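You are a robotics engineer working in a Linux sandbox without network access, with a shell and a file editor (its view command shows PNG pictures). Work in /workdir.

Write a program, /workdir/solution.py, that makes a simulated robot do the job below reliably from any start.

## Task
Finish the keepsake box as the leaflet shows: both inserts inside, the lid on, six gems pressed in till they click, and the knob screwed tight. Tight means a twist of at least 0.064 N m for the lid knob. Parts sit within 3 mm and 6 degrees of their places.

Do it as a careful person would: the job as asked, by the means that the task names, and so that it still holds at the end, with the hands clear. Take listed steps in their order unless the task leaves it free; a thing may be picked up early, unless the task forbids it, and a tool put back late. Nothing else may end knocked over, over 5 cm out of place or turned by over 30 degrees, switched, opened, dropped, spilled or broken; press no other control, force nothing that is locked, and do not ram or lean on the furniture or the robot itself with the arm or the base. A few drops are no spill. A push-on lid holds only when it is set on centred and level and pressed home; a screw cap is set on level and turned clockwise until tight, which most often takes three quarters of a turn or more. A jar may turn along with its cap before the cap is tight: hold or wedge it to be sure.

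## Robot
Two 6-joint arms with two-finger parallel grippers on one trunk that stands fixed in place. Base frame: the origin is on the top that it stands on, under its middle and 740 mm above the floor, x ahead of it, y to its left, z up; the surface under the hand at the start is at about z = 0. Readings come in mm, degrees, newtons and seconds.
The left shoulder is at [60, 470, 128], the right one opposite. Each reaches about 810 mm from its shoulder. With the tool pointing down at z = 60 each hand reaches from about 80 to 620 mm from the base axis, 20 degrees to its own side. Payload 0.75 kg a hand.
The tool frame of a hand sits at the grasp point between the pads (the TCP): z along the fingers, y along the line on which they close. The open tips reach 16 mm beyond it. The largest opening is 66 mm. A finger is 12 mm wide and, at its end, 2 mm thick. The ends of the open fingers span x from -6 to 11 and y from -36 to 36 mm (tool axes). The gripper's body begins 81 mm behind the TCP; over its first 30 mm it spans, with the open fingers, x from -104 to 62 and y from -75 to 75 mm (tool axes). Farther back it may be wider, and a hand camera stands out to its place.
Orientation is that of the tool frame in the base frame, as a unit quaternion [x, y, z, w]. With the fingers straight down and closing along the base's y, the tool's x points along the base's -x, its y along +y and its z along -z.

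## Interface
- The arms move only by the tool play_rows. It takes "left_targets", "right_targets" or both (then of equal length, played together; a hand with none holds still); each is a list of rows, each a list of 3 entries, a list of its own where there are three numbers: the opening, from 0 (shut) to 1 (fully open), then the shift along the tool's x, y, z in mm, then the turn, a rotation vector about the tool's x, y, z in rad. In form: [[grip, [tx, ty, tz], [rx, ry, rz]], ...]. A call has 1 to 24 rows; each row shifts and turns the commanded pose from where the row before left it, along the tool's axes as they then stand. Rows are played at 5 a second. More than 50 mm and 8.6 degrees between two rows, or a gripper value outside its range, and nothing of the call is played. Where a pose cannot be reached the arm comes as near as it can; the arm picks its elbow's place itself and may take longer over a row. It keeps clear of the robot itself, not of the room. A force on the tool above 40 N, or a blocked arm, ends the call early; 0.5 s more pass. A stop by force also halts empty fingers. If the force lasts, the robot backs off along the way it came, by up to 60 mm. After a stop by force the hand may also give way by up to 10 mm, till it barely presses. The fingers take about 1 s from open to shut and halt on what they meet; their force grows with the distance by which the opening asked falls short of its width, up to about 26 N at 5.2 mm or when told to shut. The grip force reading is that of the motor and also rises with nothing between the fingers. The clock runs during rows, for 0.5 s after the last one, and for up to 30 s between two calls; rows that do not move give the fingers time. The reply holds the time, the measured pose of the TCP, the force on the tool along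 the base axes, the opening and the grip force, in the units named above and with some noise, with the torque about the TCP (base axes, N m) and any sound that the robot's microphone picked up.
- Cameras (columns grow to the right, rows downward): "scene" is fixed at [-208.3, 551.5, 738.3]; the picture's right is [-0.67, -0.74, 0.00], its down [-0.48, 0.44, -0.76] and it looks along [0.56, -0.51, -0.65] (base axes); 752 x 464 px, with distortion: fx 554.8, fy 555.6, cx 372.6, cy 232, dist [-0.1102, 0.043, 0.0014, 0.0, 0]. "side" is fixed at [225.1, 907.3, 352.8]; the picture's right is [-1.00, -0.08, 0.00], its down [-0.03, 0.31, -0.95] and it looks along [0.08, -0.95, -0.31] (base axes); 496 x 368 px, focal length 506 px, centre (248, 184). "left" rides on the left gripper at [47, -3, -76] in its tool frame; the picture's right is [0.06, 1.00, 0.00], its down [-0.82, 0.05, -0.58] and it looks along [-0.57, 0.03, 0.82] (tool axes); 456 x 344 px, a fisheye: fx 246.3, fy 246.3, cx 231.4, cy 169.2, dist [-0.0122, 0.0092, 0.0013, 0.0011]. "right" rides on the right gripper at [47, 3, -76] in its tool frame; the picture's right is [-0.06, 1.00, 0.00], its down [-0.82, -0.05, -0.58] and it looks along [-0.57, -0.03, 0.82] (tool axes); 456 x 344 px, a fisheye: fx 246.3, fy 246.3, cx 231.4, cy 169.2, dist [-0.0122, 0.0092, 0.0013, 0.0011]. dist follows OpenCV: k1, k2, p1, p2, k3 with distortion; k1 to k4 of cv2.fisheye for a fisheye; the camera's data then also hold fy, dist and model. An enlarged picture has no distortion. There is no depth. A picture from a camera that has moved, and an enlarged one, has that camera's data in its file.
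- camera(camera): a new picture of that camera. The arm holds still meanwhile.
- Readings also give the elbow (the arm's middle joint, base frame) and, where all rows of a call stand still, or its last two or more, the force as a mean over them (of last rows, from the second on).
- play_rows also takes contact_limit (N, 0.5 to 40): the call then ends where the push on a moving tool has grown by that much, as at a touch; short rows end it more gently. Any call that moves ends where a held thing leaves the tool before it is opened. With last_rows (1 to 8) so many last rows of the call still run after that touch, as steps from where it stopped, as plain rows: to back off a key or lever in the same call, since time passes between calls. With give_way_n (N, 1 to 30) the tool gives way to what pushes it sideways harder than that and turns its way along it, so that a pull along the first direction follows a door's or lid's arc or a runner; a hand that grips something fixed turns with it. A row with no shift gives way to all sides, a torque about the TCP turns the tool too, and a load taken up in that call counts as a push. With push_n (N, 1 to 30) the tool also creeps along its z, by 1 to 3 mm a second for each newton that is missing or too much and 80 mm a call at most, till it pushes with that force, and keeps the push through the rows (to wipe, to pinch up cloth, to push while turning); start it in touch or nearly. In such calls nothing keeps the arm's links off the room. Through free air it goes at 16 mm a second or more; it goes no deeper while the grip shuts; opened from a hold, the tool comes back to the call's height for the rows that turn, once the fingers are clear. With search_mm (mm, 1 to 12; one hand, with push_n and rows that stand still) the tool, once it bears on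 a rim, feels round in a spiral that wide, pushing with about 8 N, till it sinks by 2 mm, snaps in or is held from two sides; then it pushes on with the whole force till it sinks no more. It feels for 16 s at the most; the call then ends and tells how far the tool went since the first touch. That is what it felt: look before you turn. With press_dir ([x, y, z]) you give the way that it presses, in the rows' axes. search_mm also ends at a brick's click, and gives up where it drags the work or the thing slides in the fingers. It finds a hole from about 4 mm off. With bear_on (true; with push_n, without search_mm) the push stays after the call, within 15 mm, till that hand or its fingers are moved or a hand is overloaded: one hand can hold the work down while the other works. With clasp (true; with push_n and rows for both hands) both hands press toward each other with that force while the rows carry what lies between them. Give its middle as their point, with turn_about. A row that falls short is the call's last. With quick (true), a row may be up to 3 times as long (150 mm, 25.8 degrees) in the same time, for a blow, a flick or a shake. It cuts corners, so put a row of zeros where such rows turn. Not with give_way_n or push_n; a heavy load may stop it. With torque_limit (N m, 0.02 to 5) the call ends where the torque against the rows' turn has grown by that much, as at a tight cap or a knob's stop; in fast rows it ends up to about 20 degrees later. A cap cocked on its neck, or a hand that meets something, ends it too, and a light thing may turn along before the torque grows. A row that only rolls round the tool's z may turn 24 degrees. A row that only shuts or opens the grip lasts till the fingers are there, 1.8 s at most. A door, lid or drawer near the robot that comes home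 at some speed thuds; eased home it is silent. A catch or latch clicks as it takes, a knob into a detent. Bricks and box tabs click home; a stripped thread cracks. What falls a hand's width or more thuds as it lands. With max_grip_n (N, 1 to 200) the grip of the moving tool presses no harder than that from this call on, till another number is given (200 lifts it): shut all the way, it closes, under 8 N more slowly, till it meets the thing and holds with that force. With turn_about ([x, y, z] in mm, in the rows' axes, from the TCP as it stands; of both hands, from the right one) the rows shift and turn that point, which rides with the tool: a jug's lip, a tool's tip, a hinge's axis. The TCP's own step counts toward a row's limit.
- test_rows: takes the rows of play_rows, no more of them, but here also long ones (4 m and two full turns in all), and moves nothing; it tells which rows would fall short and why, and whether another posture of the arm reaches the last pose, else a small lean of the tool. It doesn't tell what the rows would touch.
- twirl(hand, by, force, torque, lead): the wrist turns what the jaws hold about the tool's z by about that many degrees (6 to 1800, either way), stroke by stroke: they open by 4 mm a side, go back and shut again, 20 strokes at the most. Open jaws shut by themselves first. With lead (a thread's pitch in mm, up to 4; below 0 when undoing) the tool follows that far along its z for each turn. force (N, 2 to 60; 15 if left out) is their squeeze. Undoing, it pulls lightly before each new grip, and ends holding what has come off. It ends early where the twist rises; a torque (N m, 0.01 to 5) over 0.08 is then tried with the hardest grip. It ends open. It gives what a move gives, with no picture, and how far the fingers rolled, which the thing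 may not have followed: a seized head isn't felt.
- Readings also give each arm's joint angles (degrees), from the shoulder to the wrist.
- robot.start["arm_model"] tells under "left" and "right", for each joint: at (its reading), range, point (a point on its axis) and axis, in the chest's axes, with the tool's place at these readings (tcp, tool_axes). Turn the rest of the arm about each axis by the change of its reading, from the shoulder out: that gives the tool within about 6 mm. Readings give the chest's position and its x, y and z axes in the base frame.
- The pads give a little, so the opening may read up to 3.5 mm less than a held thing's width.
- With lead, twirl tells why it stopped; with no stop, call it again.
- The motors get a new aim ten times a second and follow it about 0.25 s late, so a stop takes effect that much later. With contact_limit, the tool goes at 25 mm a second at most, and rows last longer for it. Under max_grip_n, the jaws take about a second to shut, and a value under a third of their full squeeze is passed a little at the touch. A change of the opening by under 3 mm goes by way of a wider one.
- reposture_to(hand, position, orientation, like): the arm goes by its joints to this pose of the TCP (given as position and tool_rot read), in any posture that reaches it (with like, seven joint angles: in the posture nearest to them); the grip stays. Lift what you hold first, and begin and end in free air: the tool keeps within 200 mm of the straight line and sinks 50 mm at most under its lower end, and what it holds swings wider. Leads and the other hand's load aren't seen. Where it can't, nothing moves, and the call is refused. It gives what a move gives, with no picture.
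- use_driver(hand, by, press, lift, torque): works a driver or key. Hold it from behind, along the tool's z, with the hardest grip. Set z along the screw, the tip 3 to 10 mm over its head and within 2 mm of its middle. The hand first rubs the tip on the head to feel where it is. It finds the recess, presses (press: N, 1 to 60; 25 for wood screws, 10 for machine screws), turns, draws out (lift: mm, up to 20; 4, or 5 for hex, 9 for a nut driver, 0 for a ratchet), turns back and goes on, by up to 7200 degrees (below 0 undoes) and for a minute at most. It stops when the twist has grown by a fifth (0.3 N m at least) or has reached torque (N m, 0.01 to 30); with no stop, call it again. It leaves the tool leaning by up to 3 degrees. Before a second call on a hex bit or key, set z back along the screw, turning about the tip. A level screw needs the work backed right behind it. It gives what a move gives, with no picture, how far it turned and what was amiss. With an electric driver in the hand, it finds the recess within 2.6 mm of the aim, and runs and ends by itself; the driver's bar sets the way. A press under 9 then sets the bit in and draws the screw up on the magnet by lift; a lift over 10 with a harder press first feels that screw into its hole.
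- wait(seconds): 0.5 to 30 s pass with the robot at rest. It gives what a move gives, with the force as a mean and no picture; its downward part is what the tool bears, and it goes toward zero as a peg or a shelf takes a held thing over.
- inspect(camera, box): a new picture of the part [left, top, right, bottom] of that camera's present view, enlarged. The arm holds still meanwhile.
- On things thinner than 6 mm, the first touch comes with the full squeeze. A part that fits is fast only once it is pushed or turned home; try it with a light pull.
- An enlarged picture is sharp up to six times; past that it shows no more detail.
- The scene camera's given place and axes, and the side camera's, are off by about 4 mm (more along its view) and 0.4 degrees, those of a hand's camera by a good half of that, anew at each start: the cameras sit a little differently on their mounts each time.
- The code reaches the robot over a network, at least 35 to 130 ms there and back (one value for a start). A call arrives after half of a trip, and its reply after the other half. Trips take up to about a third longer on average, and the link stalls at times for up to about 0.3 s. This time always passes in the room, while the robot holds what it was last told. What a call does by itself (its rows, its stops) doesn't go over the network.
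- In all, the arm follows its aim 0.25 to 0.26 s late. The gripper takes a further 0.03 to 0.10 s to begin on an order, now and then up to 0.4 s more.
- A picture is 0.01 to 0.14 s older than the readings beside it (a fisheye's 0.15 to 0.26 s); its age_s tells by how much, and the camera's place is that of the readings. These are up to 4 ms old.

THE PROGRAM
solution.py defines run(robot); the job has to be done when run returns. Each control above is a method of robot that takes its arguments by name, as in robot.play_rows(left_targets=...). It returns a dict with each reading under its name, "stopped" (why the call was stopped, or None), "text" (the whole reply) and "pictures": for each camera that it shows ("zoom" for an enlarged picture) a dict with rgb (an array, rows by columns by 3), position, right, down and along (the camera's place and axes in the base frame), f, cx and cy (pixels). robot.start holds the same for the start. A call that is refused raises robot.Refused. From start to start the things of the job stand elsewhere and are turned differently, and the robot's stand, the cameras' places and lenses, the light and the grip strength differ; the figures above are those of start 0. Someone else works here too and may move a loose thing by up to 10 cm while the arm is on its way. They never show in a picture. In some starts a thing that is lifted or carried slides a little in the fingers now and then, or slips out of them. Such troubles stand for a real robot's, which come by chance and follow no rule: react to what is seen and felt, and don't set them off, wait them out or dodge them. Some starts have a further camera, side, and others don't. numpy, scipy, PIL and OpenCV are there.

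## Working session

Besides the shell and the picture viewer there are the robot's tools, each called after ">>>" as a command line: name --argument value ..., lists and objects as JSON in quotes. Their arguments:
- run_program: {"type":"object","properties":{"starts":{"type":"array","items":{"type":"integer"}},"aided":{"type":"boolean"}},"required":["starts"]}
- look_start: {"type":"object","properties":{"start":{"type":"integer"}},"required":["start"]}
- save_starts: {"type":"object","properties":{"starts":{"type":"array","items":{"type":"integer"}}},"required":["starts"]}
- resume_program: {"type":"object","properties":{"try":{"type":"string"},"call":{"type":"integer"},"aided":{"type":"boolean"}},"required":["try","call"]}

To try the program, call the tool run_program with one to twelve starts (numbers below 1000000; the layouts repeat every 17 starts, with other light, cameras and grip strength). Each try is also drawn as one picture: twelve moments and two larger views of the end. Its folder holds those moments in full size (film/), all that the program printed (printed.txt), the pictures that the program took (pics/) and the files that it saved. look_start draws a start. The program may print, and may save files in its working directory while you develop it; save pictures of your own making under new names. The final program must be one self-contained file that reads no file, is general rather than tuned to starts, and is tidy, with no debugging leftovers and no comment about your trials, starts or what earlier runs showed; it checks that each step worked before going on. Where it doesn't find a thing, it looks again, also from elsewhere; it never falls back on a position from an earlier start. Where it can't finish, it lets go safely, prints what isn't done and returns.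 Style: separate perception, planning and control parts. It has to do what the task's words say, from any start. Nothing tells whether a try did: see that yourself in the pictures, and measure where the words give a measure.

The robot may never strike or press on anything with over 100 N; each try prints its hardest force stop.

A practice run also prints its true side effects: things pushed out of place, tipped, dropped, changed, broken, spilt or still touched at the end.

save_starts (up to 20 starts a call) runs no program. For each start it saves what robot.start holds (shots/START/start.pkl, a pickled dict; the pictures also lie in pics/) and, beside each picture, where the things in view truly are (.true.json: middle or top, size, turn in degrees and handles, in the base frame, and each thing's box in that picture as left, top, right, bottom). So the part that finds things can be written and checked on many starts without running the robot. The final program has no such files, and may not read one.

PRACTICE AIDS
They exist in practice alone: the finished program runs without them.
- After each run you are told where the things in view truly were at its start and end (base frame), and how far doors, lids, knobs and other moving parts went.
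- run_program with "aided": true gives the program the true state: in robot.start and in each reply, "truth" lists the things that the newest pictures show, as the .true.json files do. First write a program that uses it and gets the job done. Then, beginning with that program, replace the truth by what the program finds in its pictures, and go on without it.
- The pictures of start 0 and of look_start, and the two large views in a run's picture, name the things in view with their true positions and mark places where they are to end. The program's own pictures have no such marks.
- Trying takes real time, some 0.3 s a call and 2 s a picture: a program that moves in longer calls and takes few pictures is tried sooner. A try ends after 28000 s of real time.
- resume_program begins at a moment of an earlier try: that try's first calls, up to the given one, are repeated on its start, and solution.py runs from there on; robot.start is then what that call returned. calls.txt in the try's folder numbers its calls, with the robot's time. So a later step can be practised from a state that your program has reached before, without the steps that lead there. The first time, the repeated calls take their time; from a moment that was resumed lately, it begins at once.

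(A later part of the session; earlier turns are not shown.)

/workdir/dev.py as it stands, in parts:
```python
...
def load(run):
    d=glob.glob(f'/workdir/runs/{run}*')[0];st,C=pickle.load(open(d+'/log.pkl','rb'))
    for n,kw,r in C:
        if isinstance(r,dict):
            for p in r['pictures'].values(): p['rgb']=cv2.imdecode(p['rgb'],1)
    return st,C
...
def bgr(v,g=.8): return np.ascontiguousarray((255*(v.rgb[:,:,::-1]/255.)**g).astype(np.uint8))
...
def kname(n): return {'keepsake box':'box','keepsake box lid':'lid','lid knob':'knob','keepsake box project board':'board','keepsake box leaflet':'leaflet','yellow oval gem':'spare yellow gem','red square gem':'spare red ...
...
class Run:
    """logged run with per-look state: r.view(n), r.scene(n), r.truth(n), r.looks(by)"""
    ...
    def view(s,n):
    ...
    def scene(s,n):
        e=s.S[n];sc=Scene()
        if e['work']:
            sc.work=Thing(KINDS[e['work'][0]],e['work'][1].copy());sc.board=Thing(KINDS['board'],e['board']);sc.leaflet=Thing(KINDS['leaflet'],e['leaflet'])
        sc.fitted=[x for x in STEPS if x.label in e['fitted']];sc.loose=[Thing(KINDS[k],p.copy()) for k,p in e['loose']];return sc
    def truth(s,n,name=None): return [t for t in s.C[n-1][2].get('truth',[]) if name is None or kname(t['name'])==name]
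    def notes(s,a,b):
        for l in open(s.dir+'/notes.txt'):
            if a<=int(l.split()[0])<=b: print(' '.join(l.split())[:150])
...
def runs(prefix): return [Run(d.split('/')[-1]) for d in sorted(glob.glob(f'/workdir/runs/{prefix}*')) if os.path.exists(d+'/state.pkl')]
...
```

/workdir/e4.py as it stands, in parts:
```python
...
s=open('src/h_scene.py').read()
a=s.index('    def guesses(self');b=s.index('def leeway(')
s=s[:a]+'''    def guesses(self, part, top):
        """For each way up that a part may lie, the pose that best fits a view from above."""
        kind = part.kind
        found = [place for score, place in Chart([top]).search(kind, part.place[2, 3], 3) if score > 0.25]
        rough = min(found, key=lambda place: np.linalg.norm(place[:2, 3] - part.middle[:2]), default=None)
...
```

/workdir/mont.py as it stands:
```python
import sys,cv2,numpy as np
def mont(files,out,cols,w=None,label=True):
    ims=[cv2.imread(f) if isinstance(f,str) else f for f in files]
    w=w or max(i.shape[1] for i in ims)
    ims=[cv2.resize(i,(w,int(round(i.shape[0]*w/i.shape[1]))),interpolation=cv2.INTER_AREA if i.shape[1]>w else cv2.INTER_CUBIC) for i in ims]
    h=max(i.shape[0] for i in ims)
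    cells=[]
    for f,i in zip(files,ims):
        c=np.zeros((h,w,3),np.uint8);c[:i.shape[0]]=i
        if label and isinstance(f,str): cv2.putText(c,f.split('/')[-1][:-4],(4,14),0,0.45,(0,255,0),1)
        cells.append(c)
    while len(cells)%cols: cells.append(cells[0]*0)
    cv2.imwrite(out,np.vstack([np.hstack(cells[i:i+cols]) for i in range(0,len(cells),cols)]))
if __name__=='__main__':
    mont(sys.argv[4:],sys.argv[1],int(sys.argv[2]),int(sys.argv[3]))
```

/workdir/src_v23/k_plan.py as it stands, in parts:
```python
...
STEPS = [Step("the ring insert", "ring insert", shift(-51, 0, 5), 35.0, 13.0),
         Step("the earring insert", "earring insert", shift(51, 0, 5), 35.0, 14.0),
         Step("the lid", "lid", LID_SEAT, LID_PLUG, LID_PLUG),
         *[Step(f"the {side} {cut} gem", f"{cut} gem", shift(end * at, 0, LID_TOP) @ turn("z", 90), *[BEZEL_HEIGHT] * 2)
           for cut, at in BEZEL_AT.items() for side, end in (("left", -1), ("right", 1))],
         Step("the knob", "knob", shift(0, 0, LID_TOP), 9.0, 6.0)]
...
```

```bash
cd /workdir && cat src/d_view.py; cat t67.py; cat dev.py | sed -n 1,200p | grep -n "def \|class "
```

```text
# ======================================================================================
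# Perception: cameras, and fitting a part's outline to the edges in pictures
# ======================================================================================

class View:
    """A picture together with its lens and the best known pose of its camera."""

    def __init__(self, picture, camera=None):
        self.rgb = picture["rgb"].astype(np.float32)
        self.size = np.array(self.rgb.shape[1::-1])
        self.camera = given_camera(picture) if camera is None else camera
        self.focal = np.array([picture["f"], picture.get("fy", picture["f"])])
        self.centre = np.array([picture["cx"], picture["cy"]]) - 0.5
        self.lens, self.dist = picture.get("model"), np.array(picture.get("dist", [0.0] * 5), float)
        self.screens = []

    @property
    def eye(self):
        return self.camera[:3, 3]

    def pixels(self, points):
        local = apply(inverse(self.camera), np.atleast_2d(points))
        k = self.dist
        if self.lens == "fisheye":
            radius = np.maximum(np.hypot(local[:, 0], local[:, 1]), 1e-9)
            angle = np.arctan2(radius, local[:, 2])
            flat = local[:, :2] * (angle * np.polyval([k[3], k[2], k[1], k[0], 1], angle ** 2) / radius)[:, None]
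        else:
            flat = local[:, :2] / np.maximum(local[:, 2:], 1e-3)
            if self.lens:
                x, y = flat.T
                r2 = np.minimum(x * x + y * y, 3.0)
                flat = flat * np.polyval([k[4], k[1], k[0], 1], r2)[:, None] + np.c_[
                    2 * k[2] * x * y + k[3] * (r2 + 2 * x * x), k[2] * (r2 + 2 * y * y) + 2 * k[3] * x * y]
        return flat * self.focal + self.centre

    def rays(self, pixels):
        flat = ((np.atleast_2d(pixels) - self.centre) / self.focal).reshape(-1, 1, 2)
        if self.lens == "fisheye":
            flat = cv2.fisheye.undistortPoints(flat, np.eye(3), self.dist[:4])
        elif self.lens:
            flat = cv2.undistortPoints(flat, np.eye(3), self.dist)
        return unit(np.c_[flat.reshape(-1, 2), np.ones(len(flat))]) @ self.camera[:3, :3].T

    def slid(self, place, height):
        """The pose moved along the line of sight to a height."""
        sight = place[:3, 3] - self.eye
        return shift(*(sight * (height - place[2, 3]) / sight[2])) @ place

    def scale(self, point):
        """Pixels per mm at a point."""
        return self.focal[0] / np.linalg.norm(point - self.eye)

    def shows(self, pixels, margin=0):
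        return ((pixels >= margin) & (pixels <= self.size - 1 - margin)).all(axis=-1)

    def sees(self, points, screens=()):
        """Which points lie in the picture and behind none of the screens, given as (solid, pose)."""
        seen = self.shows(self.pixels(points), 3)
        for solid, place in [*self.screens, *screens]:
            back = inverse(place)
            seen &= ~solid.crossed(apply(back, self.eye), apply(back, points), grow=0.6)
        return seen

    def colours(self, pixels):
        pixels = pixels.astype(np.float32)
        return cv2.remap(self.rgb, pixels[..., 0], pixels[..., 1], cv2.INTER_LINEAR, borderMode=cv2.BORDER_REPLICATE)


def given_camera(picture):
    axes = np.column_stack([picture["right"], picture["down"], picture["along"]])
    return pose(Rotation.from_matrix(axes).as_matrix(), picture["position"])


class Solid:
    """A convex piece of a part or of the hand."""

    def __init__(self, vertices):
        hull = ConvexHull(vertices)
        self.vertices = np.asarray(vertices, float)[hull.vertices]
        self.planes = np.unique(hull.equations.round(5), axis=0)
        self.middle = self.vertices.mean(axis=0)

    def outline(self, eye, spacing):
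        """Points on the silhouette seen from the eye, with its direction (clockwise in a picture)."""
        along = unit(self.middle - eye)
        right = unit(np.cross(along, np.eye(3)[np.argmin(np.abs(along))]))
        local = (self.vertices - eye) @ np.c_[right, np.cross(along, right), along]
        flat = local[:, :2] / np.maximum(local[:, 2:], 1.0) * np.linalg.norm(self.middle - eye)
        order = cv2.convexHull(flat.astype(np.float32), returnPoints=False).ravel()
        return along_polygon(self.vertices[order], flat[order], spacing)

    def crossed(self, eye, points, grow=0.0, beyond=False):
        """Whether the sight line to each point (or on past it) passes through this solid."""
        room = -(self.planes[:, :3] @ eye + self.planes[:, 3] - grow)
        rate = (points - eye) @ self.planes[:, :3].T
        meets = room / np.where(np.abs(rate) < 1e-9, 1e-9, rate)
        enter = np.where(rate < 0, meets, 0).max(axis=1)
        leave = np.where(rate >= 0, meets, np.inf).min(axis=1)
        return enter < (leave if beyond else np.minimum(leave, 1.0))


def along_polygon(corners, flat, spacing):
    sides = np.roll(corners, -1, axis=0) - corners
    lengths = np.maximum(np.linalg.norm(np.roll(flat, -1, axis=0) - flat, axis=1), 1e-9)
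    ends = np.cumsum(lengths)
    count = max(int(ends[-1] / spacing), 12)
    marks = (np.arange(count) + 0.5) * ends[-1] / count
    side = np.searchsorted(ends, marks)
    share = 1 - (ends[side] - marks) / lengths[side]
    return corners[side] + sides[side] * share[:, None], unit(sides[side])


def block(x, y, z):
    """A cuboid from its ranges along the three axes."""
    return Solid(np.array([(a, b, c) for a in x for b in y for c in z], float))


def tint(rgb, weights):
    """How strongly colours lean the way of the weights; it hardly changes with the light."""
    return np.log(rgb + 12.0) @ np.asarray(weights, np.float32)


class Edges:
    """The visible outline of a shape in some views, with the colours on a line across each of its points.

    slope: pixels by which each point moves outward with the pose; clarity: how clearly the shape's
    tint falls off at each offset from -reach to reach.
    """

    def __init__(self, views, shape, place, search, screens=()):
        self.reach = int(np.clip(search * max(view.scale(place[:3, 3]) for view in views), 3, 70))
        steps = np.arange(-self.reach - 4, self.reach + 5, dtype=float)
        slopes, colours, levels = [np.zeros((0, 6))], [np.zeros((0, len(steps), 3))], [np.zeros((0, len(steps)))]
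        for view in views:
            spacing = max(3.0 / view.scale(place[:3, 3]), shape.spacing)
            for points, directions, weights in shape.contours(apply(inverse(place), view.eye), spacing):
                points, directions = apply(place, points), directions @ place[:3, :3].T
                seen = view.sees(points, screens)
                if not seen.any():
                    continue
                points, pixels = points[seen], view.pixels(points[seen])
                motion = np.stack([view.pixels(points + 0.01 * axis) - pixels for axis in np.eye(3)], axis=2) / 0.01
                along = unit(np.einsum("nij,nj->ni", motion, directions[seen]))
                normals = along[:, ::-1] * [1, -1]
                slope = np.einsum("ni,nij->nj", normals, motion)
                lines = pixels[:, None] + steps[None, :, None] * normals[:, None]
                slopes.append(np.hstack([slope, np.cross(points - place[:3, 3], slope)]))
                colours.append(sum(view.colours(lines + k * along[:, None]) for k in (-1, 0, 1)) / 3)
                levels.append(tint(colours[-1], weights))
        self.slope, self.colours = np.concatenate(slopes), np.concatenate(colours)
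        level = np.concatenate(levels)
        level = (level[:, :-2] + level[:, 1:-1] + level[:, 2:]) / 3
        self.fall = level[:, 1:-5] - level[:, 5:-1]
        self.clarity = np.clip((self.fall - 0.04) / 0.10, 0, 1)

    def offsets(self):
        """For each point, the offset of the best edge near it, and that edge's clarity."""
        steps, rows = np.arange(-self.reach, self.reach + 1), np.arange(len(self.slope))
        best = np.argmax(self.fall * np.exp(-0.5 * (steps / (1.2 * self.reach)) ** 2), axis=1)
        window = self.colours[rows[:, None], best[:, None] + np.arange(1, 8)]
        contrast = window[:, :1] - window[:, -1:]
        share = ((window - window[:, -1:]) * contrast).sum(-1) / ((contrast ** 2).sum(-1) + 1.0)
        return steps[best] - 3.5 + np.clip(share, 0, 1).sum(axis=1), self.clarity[rows, best]

    def best_step(self, stiffness):
        """Tries a grid of pose changes, along the three ways in which the outline may move most."""
        root = np.linalg.cholesky(np.linalg.inv(stiffness))
        _, gains, ways = np.linalg.svd(self.slope @ root / np.sqrt(len(self.slope) / 2), full_matrices=False)
        cell = max(self.reach / 10, 1.0)
        counts = np.minimum(2.5 * gains[:3], self.reach) // cell
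        grid = np.stack(np.meshgrid(*[np.arange(-n, n + 1) * cell / (g + 1e-9) for n, g in zip(counts, gains)]), -1)
        grid = grid.reshape(-1, 3)
        steps = grid @ ways[:3] @ root.T
        strength = ndimage.maximum_filter1d(np.sqrt(np.clip(self.fall - 0.03, 0, 0.4)), 2 * int(cell / 2) + 1, axis=1)
        strength = np.pad(strength, ((0, 0), (1, 1)))
        rows = np.arange(0, len(self.slope), 1 + len(self.slope) // 400)
        places = np.clip(np.rint(self.slope[rows] @ steps.T) + self.reach + 1, 0, 2 * self.reach + 2).astype(int)
        score = strength[rows[:, None], places].mean(axis=0) * (1 - 0.015 * (grid ** 2).sum(axis=1))
        return steps[np.argmax(score)]


def edge_weights(errors, clarity, tolerance):
    """Inverse variances of edge offsets; those far beyond the tolerance count for next to nothing."""
    return clarity / (1 + (errors / tolerance) ** 2) ** 2 / (3 * tolerance ** 2)


class Fit:
    """A pose, with the share of the visible outline that lies on edges there, and how well these fix the pose.

    weakest is that share for the level direction in which it is least, so a long thing's ends count too.
    """

    def __init__(self, place, slope=np.zeros((0, 6)), agreement=np.zeros(0), information=np.zeros((6, 6))):
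        self.place, self.count, self.information = place, len(slope), information
        self.support = agreement.sum() / max(self.count, 1)
        angles = np.radians(np.arange(0, 180, 10))
        facing = (unit(slope[:, :2]) @ [np.cos(angles), np.sin(angles)]) ** 4
        self.weakest = (agreement @ facing / (facing.sum(axis=0) + 1.5)).min()


def stiffness_of(spread, axes=np.eye(3)):
    """The inverse covariance of a pose that is known to so many mm and degrees, along and about the axes."""
    both = np.kron(np.eye(2), axes[:3, :3])
    return both @ np.diag(1 / np.r_[spread[:3], np.radians(spread[3:])] ** 2) @ both.T


def fit_outline(views, shape, guess, spread, screens=(), axes=np.eye(3)):
    """Moves a shape, within about the spread of the guess, till its outline lies on the edges in the views."""
    stiffness, search = stiffness_of(spread, axes), 2.5 * max(spread[:3])
    edges = Edges(views, shape, guess, search, screens)
    if len(edges.slope) < 12:
        return Fit(guess)
    place, settled = nudged(guess, edges.best_step(stiffness)), 0
    search = min(search / 3, 2 + search / 8)
    while settled < 3:
        edges = Edges(views, shape, place, search, screens)
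        offset, clarity = edges.offsets()
        step, drift = np.zeros(6), difference(guess, place)
        for width in (0.6, 0.4, 0.3, 0.2):
            weight = edge_weights(offset - edges.slope @ step, clarity, max(width * edges.reach, 0.9))
            information = (edges.slope * weight[:, None]).T @ edges.slope
            step = np.linalg.solve(information + stiffness, edges.slope.T @ (weight * offset) + stiffness @ drift)
        place = nudged(place, step)
        settled += edges.reach <= 3
        search *= 0.65
    return Fit(place, edges.slope, clarity * np.exp(-0.5 * ((offset - edges.slope @ step) / 1.3) ** 2), information)


def best_fit(views, shape, guess, shifts, spread, screens=(), axes=np.eye(3)):
    """The best of the fits that begin at these shifts from the guess; the nearer ones are preferred."""
    fits = [fit_outline(views, shape, shift(*offset) @ guess, spread, screens, axes) for offset in shifts]
    return fits[np.argmax([fit.support + fit.weakest for fit in fits] - 0.012 * np.linalg.norm(shifts, axis=1))]


def fit_long(views, shape, guess, spread, screens=(), axes=np.eye(3)):
    """The fit of a long thing. Only its ends fix it lengthwise, so it begins at several places along that way."""
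    shifts = np.outer(np.linspace(-3.5, 3.5, 5) * spread[0], guess[:3, 0])
    return best_fit(views, shape, guess, shifts, spread, screens, axes)
from dev import *
for r in runs(sys.argv[1]):
    L=[l.split() for l in open(r.dir+'/notes.txt') if 'SEATED?' in l];ns=sorted(r.S);bad=[]
    for w in L:
        n=int(w[0]);k=[i for i,x in enumerate(w) if x in('True','False')][0];label=' '.join(w[2:k]);step=[s for s in STEPS if s.label==label][0];i=ns.index(n)
        V=[r.view(m) for m in ns[i-1:i+1] if r.S[m]['by']=='sits'];sc=r.scene(n)
        try: v=sc.seated(step,V)
        except Setback as e: v=str(e)
        if str(v)!=w[k]: bad.append((n,label,v,' '.join(w[k:])))
    print(r.name[-3:],len(L),bad,flush=True)
5:def start(s): return pickle.load(open(f'/workdir/shots/{s}/start.pkl','rb'))
6:def readpose(r,s): return pose(Rotation.from_quat(r[s+'_tool_rot']).as_matrix(),r[s+'_position'])
8:def draw(view,shape,place,im=None,col=(0,255,0),screens=(),up=1):
20:def log9(s): return pickle.load(open(f'/workdir/runs/009_start{s}/log.pkl','rb'))
21:def picof(e): return list(e['r']['pictures'].values())[0]
23:def handviews(s):
29:def load(run):
35:def pics(run,ns,cols=4,w=340,gamma=.8):
41:def extra(r): return [l for l in r['text'].split('\n') if not l.startswith(('left_','right_','chest','time','left joints','right joints'))]
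42:def track(st,C):
53:def run16(s):
61:def bgr(v,g=.8): return np.ascontiguousarray((255*(v.rgb[:,:,::-1]/255.)**g).astype(np.uint8))
63:def note(*a):
65:def kname(n): return {'keepsake box':'box','keepsake box lid':'lid','lid knob':'knob','keepsake box project board':'board','keepsake box leaflet':'leaflet','yellow oval gem':'spare yellow gem','red square gem':'spare red gem'}.get(n,n)
66:def d6(a,b): d=difference(a,b);d[3:]=np.degrees(d[3:]);return d
67:class Run:
69:    def __init__(s,name):
71:    def looks(s,by): return [n for n,e in s.S.items() if e['by']==by]
72:    def view(s,n):
81:    def scene(s,n):
86:    def truth(s,n,name=None): return [t for t in s.C[n-1][2].get('truth',[]) if name is None or kname(t['name'])==name]
87:    def notes(s,a,b):
90:    def show(s,ns,cols=4,w=340):
96:def runs(prefix): return [Run(d.split('/')[-1]) for d in sorted(glob.glob(f'/workdir/runs/{prefix}*')) if os.path.exists(d+'/state.pkl')]
97:class FakeArm:
98:    def __init__(s,r,n,side):
101:def arms_at(r,n): return [FakeArm(r,n,s) for s in('left','right')]
```

```bash
cd /workdir && sed -n 55,110p dev.py; cat rec.py; cat inject.py; grep -n "def coloured" -A14 src/g_find.py; grep -n "def seat_vantages" -A26 src/k_plan.py; ls runs | tr '\n' ' ' | fold -w 200 | tail -8
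```

```text
    M={side:Kinematics(st,side) for side in('left','right')}
    for k,m in M.items(): m.offsets,m.mount=cal[k]
    V=[]
    for tag,n,side,q,w,t in OUT:
        v=HandView(list(C[n-1][2]['pictures'].values())[0],M[side],q,w);v.tag=tag;v.t=t;v.side=side;V.append(v)
    return st,C,M,V,truths,off
def bgr(v,g=.8): return np.ascontiguousarray((255*(v.rgb[:,:,::-1]/255.)**g).astype(np.uint8))
VERB=[0]
def note(*a):
    if VERB[0]: print('   #',*[('%.2f'%x if isinstance(x,float) else x) for x in a])
def kname(n): return {'keepsake box':'box','keepsake box lid':'lid','lid knob':'knob','keepsake box project board':'board','keepsake box leaflet':'leaflet','yellow oval gem':'spare yellow gem','red square gem':'spare red gem'}.get(n,n)
def d6(a,b): d=difference(a,b);d[3:]=np.degrees(d[3:]);return d
class Run:
    """logged run with per-look state: r.view(n), r.scene(n), r.truth(n), r.looks(by)"""
    def __init__(s,name):
        s.dir=sorted(glob.glob(f'/workdir/runs/{name}*'))[0];s.st,s.C=pickle.load(open(s.dir+'/log.pkl','rb'));s.S=pickle.load(open(s.dir+'/state.pkl','rb'));s.name=s.dir.split('/')[-1];s.M={}
    def looks(s,by): return [n for n,e in s.S.items() if e['by']==by]
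    def view(s,n):
        e=s.S[n]
        if e['by']=='survey':
            later=[x for k,x in s.S.items() if k>n and x['side']==e['side'] and x['work']];c=later[0] if later else e
        else: c=e
        key=(e['side'],c['offsets'].tobytes())
        if key not in s.M: m=s.M[key]=Kinematics(s.st,e['side']);m.offsets,m.mount=c['offsets'],c['mount']
        p=list(s.C[n-1][2]['pictures'].values())[0]
        return HandView({**p,'rgb':cv2.imdecode(p['rgb'],1)},s.M[key],e['q'],e['width'])
    def scene(s,n):
        e=s.S[n];sc=Scene()
        if e['work']:
            sc.work=Thing(KINDS[e['work'][0]],e['work'][1].copy());sc.board=Thing(KINDS['board'],e['board']);sc.leaflet=Thing(KINDS['leaflet'],e['leaflet'])
        sc.fitted=[x for x in STEPS if x.label in e['fitted']];sc.loose=[Thing(KINDS[k],p.copy()) for k,p in e['loose']];return sc
    def truth(s,n,name=None): return [t for t in s.C[n-1][2].get('truth',[]) if name is None or kname(t['name'])==name]
    def notes(s,a,b):
        for l in open(s.dir+'/notes.txt'):
            if a<=int(l.split()[0])<=b: print(' '.join(l.split())[:150])
    def show(s,ns,cols=4,w=340):
        ims=[]
        for n in ns:
            while n not in s.S: n+=1
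            im=bgr(s.view(n));cv2.putText(im,str(n),(4,20),0,.7,(0,255,0),2);ims.append(im)
        mont(ims,'/workdir/v/a.png',cols,w)
def runs(prefix): return [Run(d.split('/')[-1]) for d in sorted(glob.glob(f'/workdir/runs/{prefix}*')) if os.path.exists(d+'/state.pkl')]
class FakeArm:
    def __init__(s,r,n,side):
        e=[x for k,x in r.S.items() if k<=n and x['side']==side][-1];s.side=side;s.model=Kinematics(r.st,side);s.model.offsets,s.model.mount=e['offsets'],e['mount'];s.q=s.aim=e['q'];s.parked=False;s.load=None;s.barred=[]
FakeArm.joints=Arm.joints
def arms_at(r,n): return [FakeArm(r,n,s) for s in('left','right')]


import pickle
NOTES = []
def note(*a):
    NOTES.append((len(CALLS), ' '.join(np.array2string(x, precision=2, suppress_small=True) if isinstance(x, np.ndarray) else (f'{x:.2f}' if isinstance(x, float) else str(x)) for x in a)))
CALLS = []
def d6(a,b):
    d=difference(a,b);d[3:]=np.degrees(d[3:]);return d
class Recorder:
    def __init__(s, robot):
        s._r = robot; s.start = robot.start; s.Refused = robot.Refused
    def __getattr__(s, name):
        def call(**kw):
            try: r = getattr(s._r, name)(**kw)
            except s._r.Refused as e:
                CALLS.append((name, kw, 'REFUSED ' + str(e))); raise
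            c = dict(r); c['pictures'] = {k: {**p, 'rgb': cv2.imencode('.png', p['rgb'])[1]} for k, p in r.get('pictures', {}).items()} if name in ('camera', 'inspect') else {}
            CALLS.append((name, kw, c)); return r
        return call
_run = run
def run(robot):
    try: _run(Recorder(robot))
    finally:
        pickle.dump((robot.start, CALLS), open('log.pkl', 'wb'))
        pickle.dump(STATE, open('state.pkl', 'wb'))
        open('notes.txt', 'w').write(''.join(f'{n} {t}\n' for n, t in NOTES))
STATE, WORKERS = {}, []
_look, _init = Arm.look, Worker.__init__
def init2(s, r): _init(s, r); WORKERS.append(s)
def look2(s, *a, **k):
    import sys
    v = _look(s, *a, **k); sc = WORKERS[-1].scene
    STATE[len(CALLS)] = dict(side=s.side,q=s.q.copy(),width=s.width,offsets=s.model.offsets.copy(),mount=s.model.mount.copy(),by=sys._getframe(1).f_code.co_name,
          work=sc.work and (sc.work.kind.name,sc.work.place.copy()),board=sc.board and sc.board.place.copy(),leaflet=sc.leaflet and sc.leaflet.place.copy(),fitted=[x.label for x in sc.fitted],
          loose=[(t.kind.name,t.place.copy()) for t in sc.loose],load=s.load and (s.load.part.kind.name,s.load.hold.copy()))
    return v
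Arm.look, Worker.__init__ = look2, init2
_seated = Scene.seated
def seated2(s, step, views):
    v = _seated(s, step, views)
    T = [t for t in CALLS[-1][2].get('truth', []) if t['name'].endswith(step.kind.name)]
    if T:
        seat = s.work.place @ step.seat
        t = min(T, key=lambda t: np.linalg.norm(np.array(t['centre'])[:2] - seat[:2, 3]))
        note('SEATED?', step.label, v, t['centre'], t['tilt'], t['yaw'])
    return v
Scene.seated = seated2


_align = Worker.align
PENDING = {}
def align2(s, arm, step, seat, views):
    if not PENDING:
        rng = np.random.default_rng(int(abs(sum(arm.robot.start["right_position"])) * 10))
        PENDING.update({STEPS[k].label: rng.uniform(0.6, 0.97) for k in rng.permutation(3)[:2]})
        PENDING.update({"the knob": rng.uniform(0.5, 1.0), STEPS[rng.integers(3, 9)].label: rng.uniform(0.8, 0.97), "": None})
    share = PENDING.pop(step.label, None)
    if share:
        goal = above(arm, s.entry(arm, step, seat), 30 if step.kind.small else 20)
        path = [arm.aim]
        for tool in route(arm, goal, s.scene.screens(arm.load.part)):
            path += arm.model.line(path[-1], arm.joints(tool), 10)
        at = np.array([arm.model.tool(q)[:3, 3] for q in path])
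        way = np.r_[0, np.cumsum(np.linalg.norm(np.diff(at, axis=0), axis=1))]
        cut = int(np.searchsorted(way, share * way[-1]))
        arm.play(path[1:cut + 1])
        arm.grip(arm.width + 10)
        note("INJECT", step.label, share, arm.tool[:3, 3])
        raise Setback(f"injected drop at {arm.tool[:3, 3].round()}")
    return _align(s, arm, step, seat, views)
Worker.align = align2
35:def coloured(view, kind, place):
36-    """How much of its own colour a view shows where a part's body would be."""
37-    body = apply(place, kind.middle + kind.size * np.mgrid[-3:4, -3:4, 1:2].reshape(3, -1).T / 12)
38-    columns, rows = view.pixels(body[view.sees(body)]).astype(int).T
39-    return hue_shares(view, None)[kind.hue][rows, columns].sum() / max(len(rows), 1)
40-
41-
42-def unscreened(view, screens):
43-    """A picture that is 1 where none of the screens shows, and 0 where one does."""
44-    columns, rows = np.meshgrid(*[np.arange(0, size, 4) + 1.5 for size in view.size])
45-    ends = view.eye + view.rays(np.c_[columns.ravel(), rows.ravel()])
46-    free = np.ones(len(ends), np.float32)
47-    for (solid, place), grow in [(screen, 1.5) for screen in view.screens] + [(screen, 5.0) for screen in screens]:
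48-        back = inverse(place)
49-        free[solid.crossed(apply(back, view.eye), apply(back, ends), grow, beyond=True)] = 0
277:def seat_vantages(arms, thing, work, screens):
278-    """Poses for two looks at a part on the work: from above and at a slant, both across the work."""
279-    size = 0.75 if thing.kind.small else 1.0
280-    across = [yaw_of(work.place) + side + extra for side in (-90, 90) for extra in range(-45, 46, 15)]
281-    for lean, away, height in ((0, 20, 170), (-25, 150, 140)):
282-        for _, arm, tool in vantages(arms, thing, screens, lean, away * size, height * size, across)[:1]:
283-            yield arm, tool
284-
285-
286-def side_vantage(arms, thing, screens, earlier):
287-    """The best pose for a low look from a new side, or None: broadside to an oval, and askew to a square."""
288-    fresh = [heading for heading in range(0, 360, 15) if all(
289-        apply(turn("z", heading), (1, 0, 0)) @ unit(thing.middle - view.eye) < 0.8 for view in earlier)]
290-    period, yaw = thing.kind.period, np.degrees(np.arctan2(*thing.place[1::-1, 0]))
291-    low, high = {180: (53, 90), 90: (17, 36)}.get(period, (0, 90))
292-    for headings in [heading for heading in fresh if low <= abs(wrapped(heading - yaw, period)) <= high], fresh:
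293-        for cost, arm, tool in vantages(arms, thing, screens, -45, 220, 65, headings)[:1]:
294-            if cost < 9 or headings is fresh:
295-                return arm, tool
296-    return None
297-
298-
299-def raised(model, tool, height):
300-    """The pose raised to a height, drawn in toward the shoulder as far as the reach calls for."""
301-    tool = shift(0, 0, max(height - tool[2, 3], 0)) @ tool
302-    wrist = model.wrist(tool)
303-    excess = np.hypot(*wrist[:2]) - np.sqrt(max((LONGEST_SPAN + 1) ** 2 - wrist[2] ** 2, 1))
002_start10 003_start11 003_start5 004_start0 005_start0 006_start12 007_start6 008_start1 008_start2 009_start18 009_start23 009_start25 009_start26 009_start28 009_start30 009_start31 009_start33 01
0_start31 010_start33 011_start0 012_start0 013_start0 014_start0 015_start0 016_start40 016_start42 016_start43 016_start45 016_start48 016_start50 017_start17 018_start51 018_start52 018_start54 018
_start55 018_start57 018_start58 018_start59 018_start60 018_start62 018_start64 018_start65 018_start67 019_start68 019_start69 019_start71 019_start74 019_start76 019_start77 019_start79 019_start83
 020_start101 020_start85 020_start86 020_start87 020_start90 020_start92 020_start96 020_start97 020_start98 020_start99 021_start104 021_start105 021_start106 021_start108 021_start109 021_start110 
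021_start111 021_start112 021_start117 021_start118 022_start119 022_start120 022_start121 022_start122 022_start124 022_start126 022_start129 022_start131 023_start119 023_start120 023_start121 023_s
tart122 023_start124 023_start126 023_start129 023_start131 
```

```bash
cd /workdir && export OMP_NUM_THREADS=1 && cat > t80.py <<'E'
from dev import *
out=[]
for pre in ('018','019','020','021','022','023'):
  for r in runs(pre):
    L=[l.split() for l in open(r.dir+'/notes.txt') if 'SEATED?' in l and 'insert' in l];ns=sorted(r.S)
    for w in L:
        n=int(w[0]);k=[i for i,x in enumerate(w) if x in('True','False')][0];label=' '.join(w[2:k]);step=[s for s in STEPS if s.label==label][0];i=ns.index(n)
        ms=[m for m in ns[i-1:i+1] if r.S[m]['by']=='sits']
        T={kname(t['name']):t for m in ms for t in r.truth(m)}
        out.append(dict(run=r.name,n=n,ms=ms,label=label,said=w[k],V=[r.view(m) for m in ms],scene=r.scene(n),T=T))
pickle.dump([{k:v for k,v in o.items() if k not in('V','scene')} for o in out],open('seats.pkl','wb'))
ok=0
for i,o in enumerate(out):
    t=o['T'].get(o['label'][4:]);b=o['T'].get('box')
    good=t and b and t['centre'][2]<27.5 and np.hypot(*(np.array(t['centre'])-b['centre'])[:2])<56 and t['tilt']<3
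    if good and o['said']=='True': ok+=1
    else: print(i,o['run'],o['n'],o['label'],o['said'],t and (t['centre'],t['tilt']),b and b['centre'],len(o['ms']))
print(ok)
E
python3 t80.py
```

```text
26 020_start92 79 the ring insert False ([205.0, 392.0, 20.0], 0) [320.0, 87.0, 28.0] 2
27 020_start92 131 the ring insert False ([206.0, 391.0, 20.0], 0) [320.0, 87.0, 28.0] 2
36 020_start99 58 the ring insert False ([295.0, 236.0, 20.0], 0) [370.0, 37.0, 28.0] 2
53 021_start112 58 the ring insert False ([197.0, 166.0, 20.0], 0) [320.0, 87.0, 28.0] 2
61 022_start119 107 the earring insert False ([305.0, -52.0, 27.0], 16) [372.0, 40.0, 28.0] 2
62 022_start119 136 the earring insert False ([305.0, -52.0, 27.0], 16) [372.0, 40.0, 28.0] 2
63 022_start119 165 the earring insert False ([305.0, -52.0, 27.0], 16) [372.0, 40.0, 28.0] 2
64 022_start119 205 the earring insert False ([305.0, -52.0, 27.0], 24) [373.0, 40.0, 28.0] 2
65 022_start119 240 the earring insert False ([305.0, -52.0, 27.0], 24) [373.0, 40.0, 28.0] 2
66 022_start119 281 the earring insert False ([303.0, -51.0, 27.0], 23) [376.0, 40.0, 28.0] 2
68 022_start120 112 the earring insert False ([310.0, 8.0, 27.0], 25) [370.0, 88.0, 28.0] 2
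69 022_start120 141 the earring insert False ([310.0, 8.0, 27.0], 25) [370.0, 88.0, 28.0] 2
70 022_start120 171 the earring insert False ([310.0, 8.0, 27.0], 25) [370.0, 88.0, 28.0] 2
71 022_start120 204 the earring insert False ([310.0, 8.0, 27.0], 25) [370.0, 88.0, 28.0] 2
72 022_start120 233 the earring insert False ([310.0, 8.0, 27.0], 25) [370.0, 88.0, 28.0] 2
73 022_start120 263 the earring insert False ([310.0, 8.0, 27.0], 25) [370.0, 88.0, 28.0] 2
77 022_start122 103 the earring insert False ([317.0, -31.0, 19.0], 0) [370.0, 43.0, 28.0] 2
78 022_start122 132 the earring insert False ([317.0, -31.0, 19.0], 0) [370.0, 43.0, 28.0] 2
79 022_start122 162 the earring insert False ([317.0, -31.0, 19.0], 0) [370.0, 43.0, 28.0] 2
80 022_start122 193 the earring insert False ([317.0, -31.0, 19.0], 0) [370.0, 43.0, 28.0] 2
81 022_start122 222 the earring insert False ([317.0, -31.0, 19.0], 0) [370.0, 43.0, 28.0] 2
82 022_start122 252 the earring insert False ([317.0, -31.0, 19.0], 0) [370.0, 43.0, 28.0] 2
84 022_start124 107 the earring insert False ([305.0, -94.0, 31.0], 90) [370.0, -11.0, 28.0] 2
85 022_start124 136 the earring insert False ([305.0, -94.0, 31.0], 90) [370.0, -11.0, 28.0] 2
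86 022_start124 165 the earring insert False ([305.0, -94.0, 31.0], 90) [370.0, -11.0, 28.0] 2
87 022_start124 195 the earring insert False ([305.0, -94.0, 31.0], 90) [370.0, -11.0, 28.0] 2
88 022_start124 224 the earring insert False ([305.0, -94.0, 31.0], 90) [370.0, -11.0, 28.0] 2
89 022_start124 253 the earring insert False ([305.0, -94.0, 31.0], 90) [370.0, -11.0, 28.0] 2
93 022_start129 106 the earring insert False ([233.0, 15.0, 19.0], 180) [319.0, 91.0, 28.0] 2
94 022_start129 149 the earring insert True ([321.0, 35.0, 25.0], 180) [320.0, 87.0, 28.0] 2
95 022_start131 69 the ring insert False ([229.0, 212.0, 20.0], 0) [320.0, 87.0, 28.0] 2
97 022_start131 149 the earring insert False ([319.0, 47.0, 37.0], 15) [320.0, 96.0, 28.0] 2
98 022_start131 177 the earring insert False ([319.0, 47.0, 37.0], 15) [320.0, 96.0, 28.0] 2
99 022_start131 219 the earring insert False ([317.0, 42.0, 39.0], 10) [319.0, 93.0, 28.0] 2
100 022_start131 247 the earring insert True ([317.0, 42.0, 39.0], 10) [319.0, 93.0, 28.0] 2
102 023_start119 108 the earring insert False ([313.0, -35.0, 31.0], 90) [370.0, 41.0, 28.0] 2
103 023_start119 222 the earring insert False ([305.0, -34.0, 19.0], 180) [370.0, 41.0, 28.0] 2
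104 023_start119 251 the earring insert False ([305.0, -34.0, 19.0], 180) [370.0, 41.0, 28.0] 2
105 023_start119 281 the earring insert False ([305.0, -34.0, 19.0], 180) [370.0, 41.0, 28.0] 2
106 023_start119 310 the earring insert False ([305.0, -34.0, 19.0], 180) [370.0, 41.0, 28.0] 2
107 023_start119 339 the earring insert False ([305.0, -34.0, 19.0], 180) [370.0, 41.0, 28.0] 2
108 023_start120 71 the ring insert False ([366.0, 145.0, 60.0], 0) [370.0, 87.0, 28.0] 2
109 023_start120 101 the ring insert True ([366.0, 145.0, 60.0], 0) [370.0, 87.0, 28.0] 2
111 023_start121 119 the earring insert False ([301.0, 32.0, 59.0], 0) [320.0, 90.0, 28.0] 2
112 023_start121 184 the earring insert False ([267.0, 18.0, 45.0], 35) [320.0, 90.0, 28.0] 2
114 023_start122 73 the ring insert False ([368.0, 87.0, 50.0], 51) [370.0, 37.0, 28.0] 2
115 023_start122 104 the ring insert False ([368.0, 87.0, 50.0], 51) [370.0, 37.0, 28.0] 2
116 023_start122 135 the ring insert False ([368.0, 87.0, 50.0], 51) [370.0, 37.0, 28.0] 2
117 023_start122 167 the ring insert False ([368.0, 87.0, 50.0], 51) [370.0, 37.0, 28.0] 2
118 023_start122 198 the ring insert False ([368.0, 87.0, 50.0], 51) [370.0, 37.0, 28.0] 2
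119 023_start122 229 the ring insert False ([368.0, 87.0, 50.0], 51) [370.0, 37.0, 28.0] 2
120 023_start124 71 the ring insert False ([369.0, 38.0, 50.0], 50) [370.0, -13.0, 28.0] 2
121 023_start124 102 the ring insert False ([369.0, 38.0, 50.0], 50) [370.0, -13.0, 28.0] 2
122 023_start124 134 the ring insert False ([369.0, 38.0, 50.0], 50) [370.0, -13.0, 28.0] 2
123 023_start124 166 the ring insert False ([369.0, 38.0, 50.0], 50) [370.0, -13.0, 28.0] 2
124 023_start124 198 the ring insert False ([369.0, 38.0, 50.0], 50) [370.0, -13.0, 28.0] 2
125 023_start124 234 the ring insert False ([370.0, 38.0, 50.0], 49) [370.0, -13.0, 28.0] 2
127 023_start126 105 the earring insert False ([216.0, -354.0, 11.0], 0) [320.0, 92.0, 28.0] 2
128 023_start126 157 the earring insert True ([321.0, 34.0, 42.0], 23) [320.0, 92.0, 28.0] 2
130 023_start129 109 the earring insert True ([322.0, 44.0, 37.0], 42) [321.0, 95.0, 28.0] 2
132 023_start131 117 the earring insert False ([289.0, -79.0, 19.0], 0) [320.0, 94.0, 28.0] 2
73
```

```bash
cd /workdir && export OMP_NUM_THREADS=1 && cat > t81.py <<'E'
from dev import *
O=pickle.load(open('seats.pkl','rb'))
ims=[]
for i in map(int,sys.argv[1:]):
    o=O[i];r=Run(o['run'])
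    for m in o['ms']:
        im=bgr(r.view(m));cv2.putText(im,str(i),(4,20),0,.7,(0,255,0),2);ims.append(im)
mont(ims,'v/a.png',4,380)
E
rm -f v/a.png; python3 t81.py 100 109 128 130 110 126 131 55
```

```text
(no output)
```

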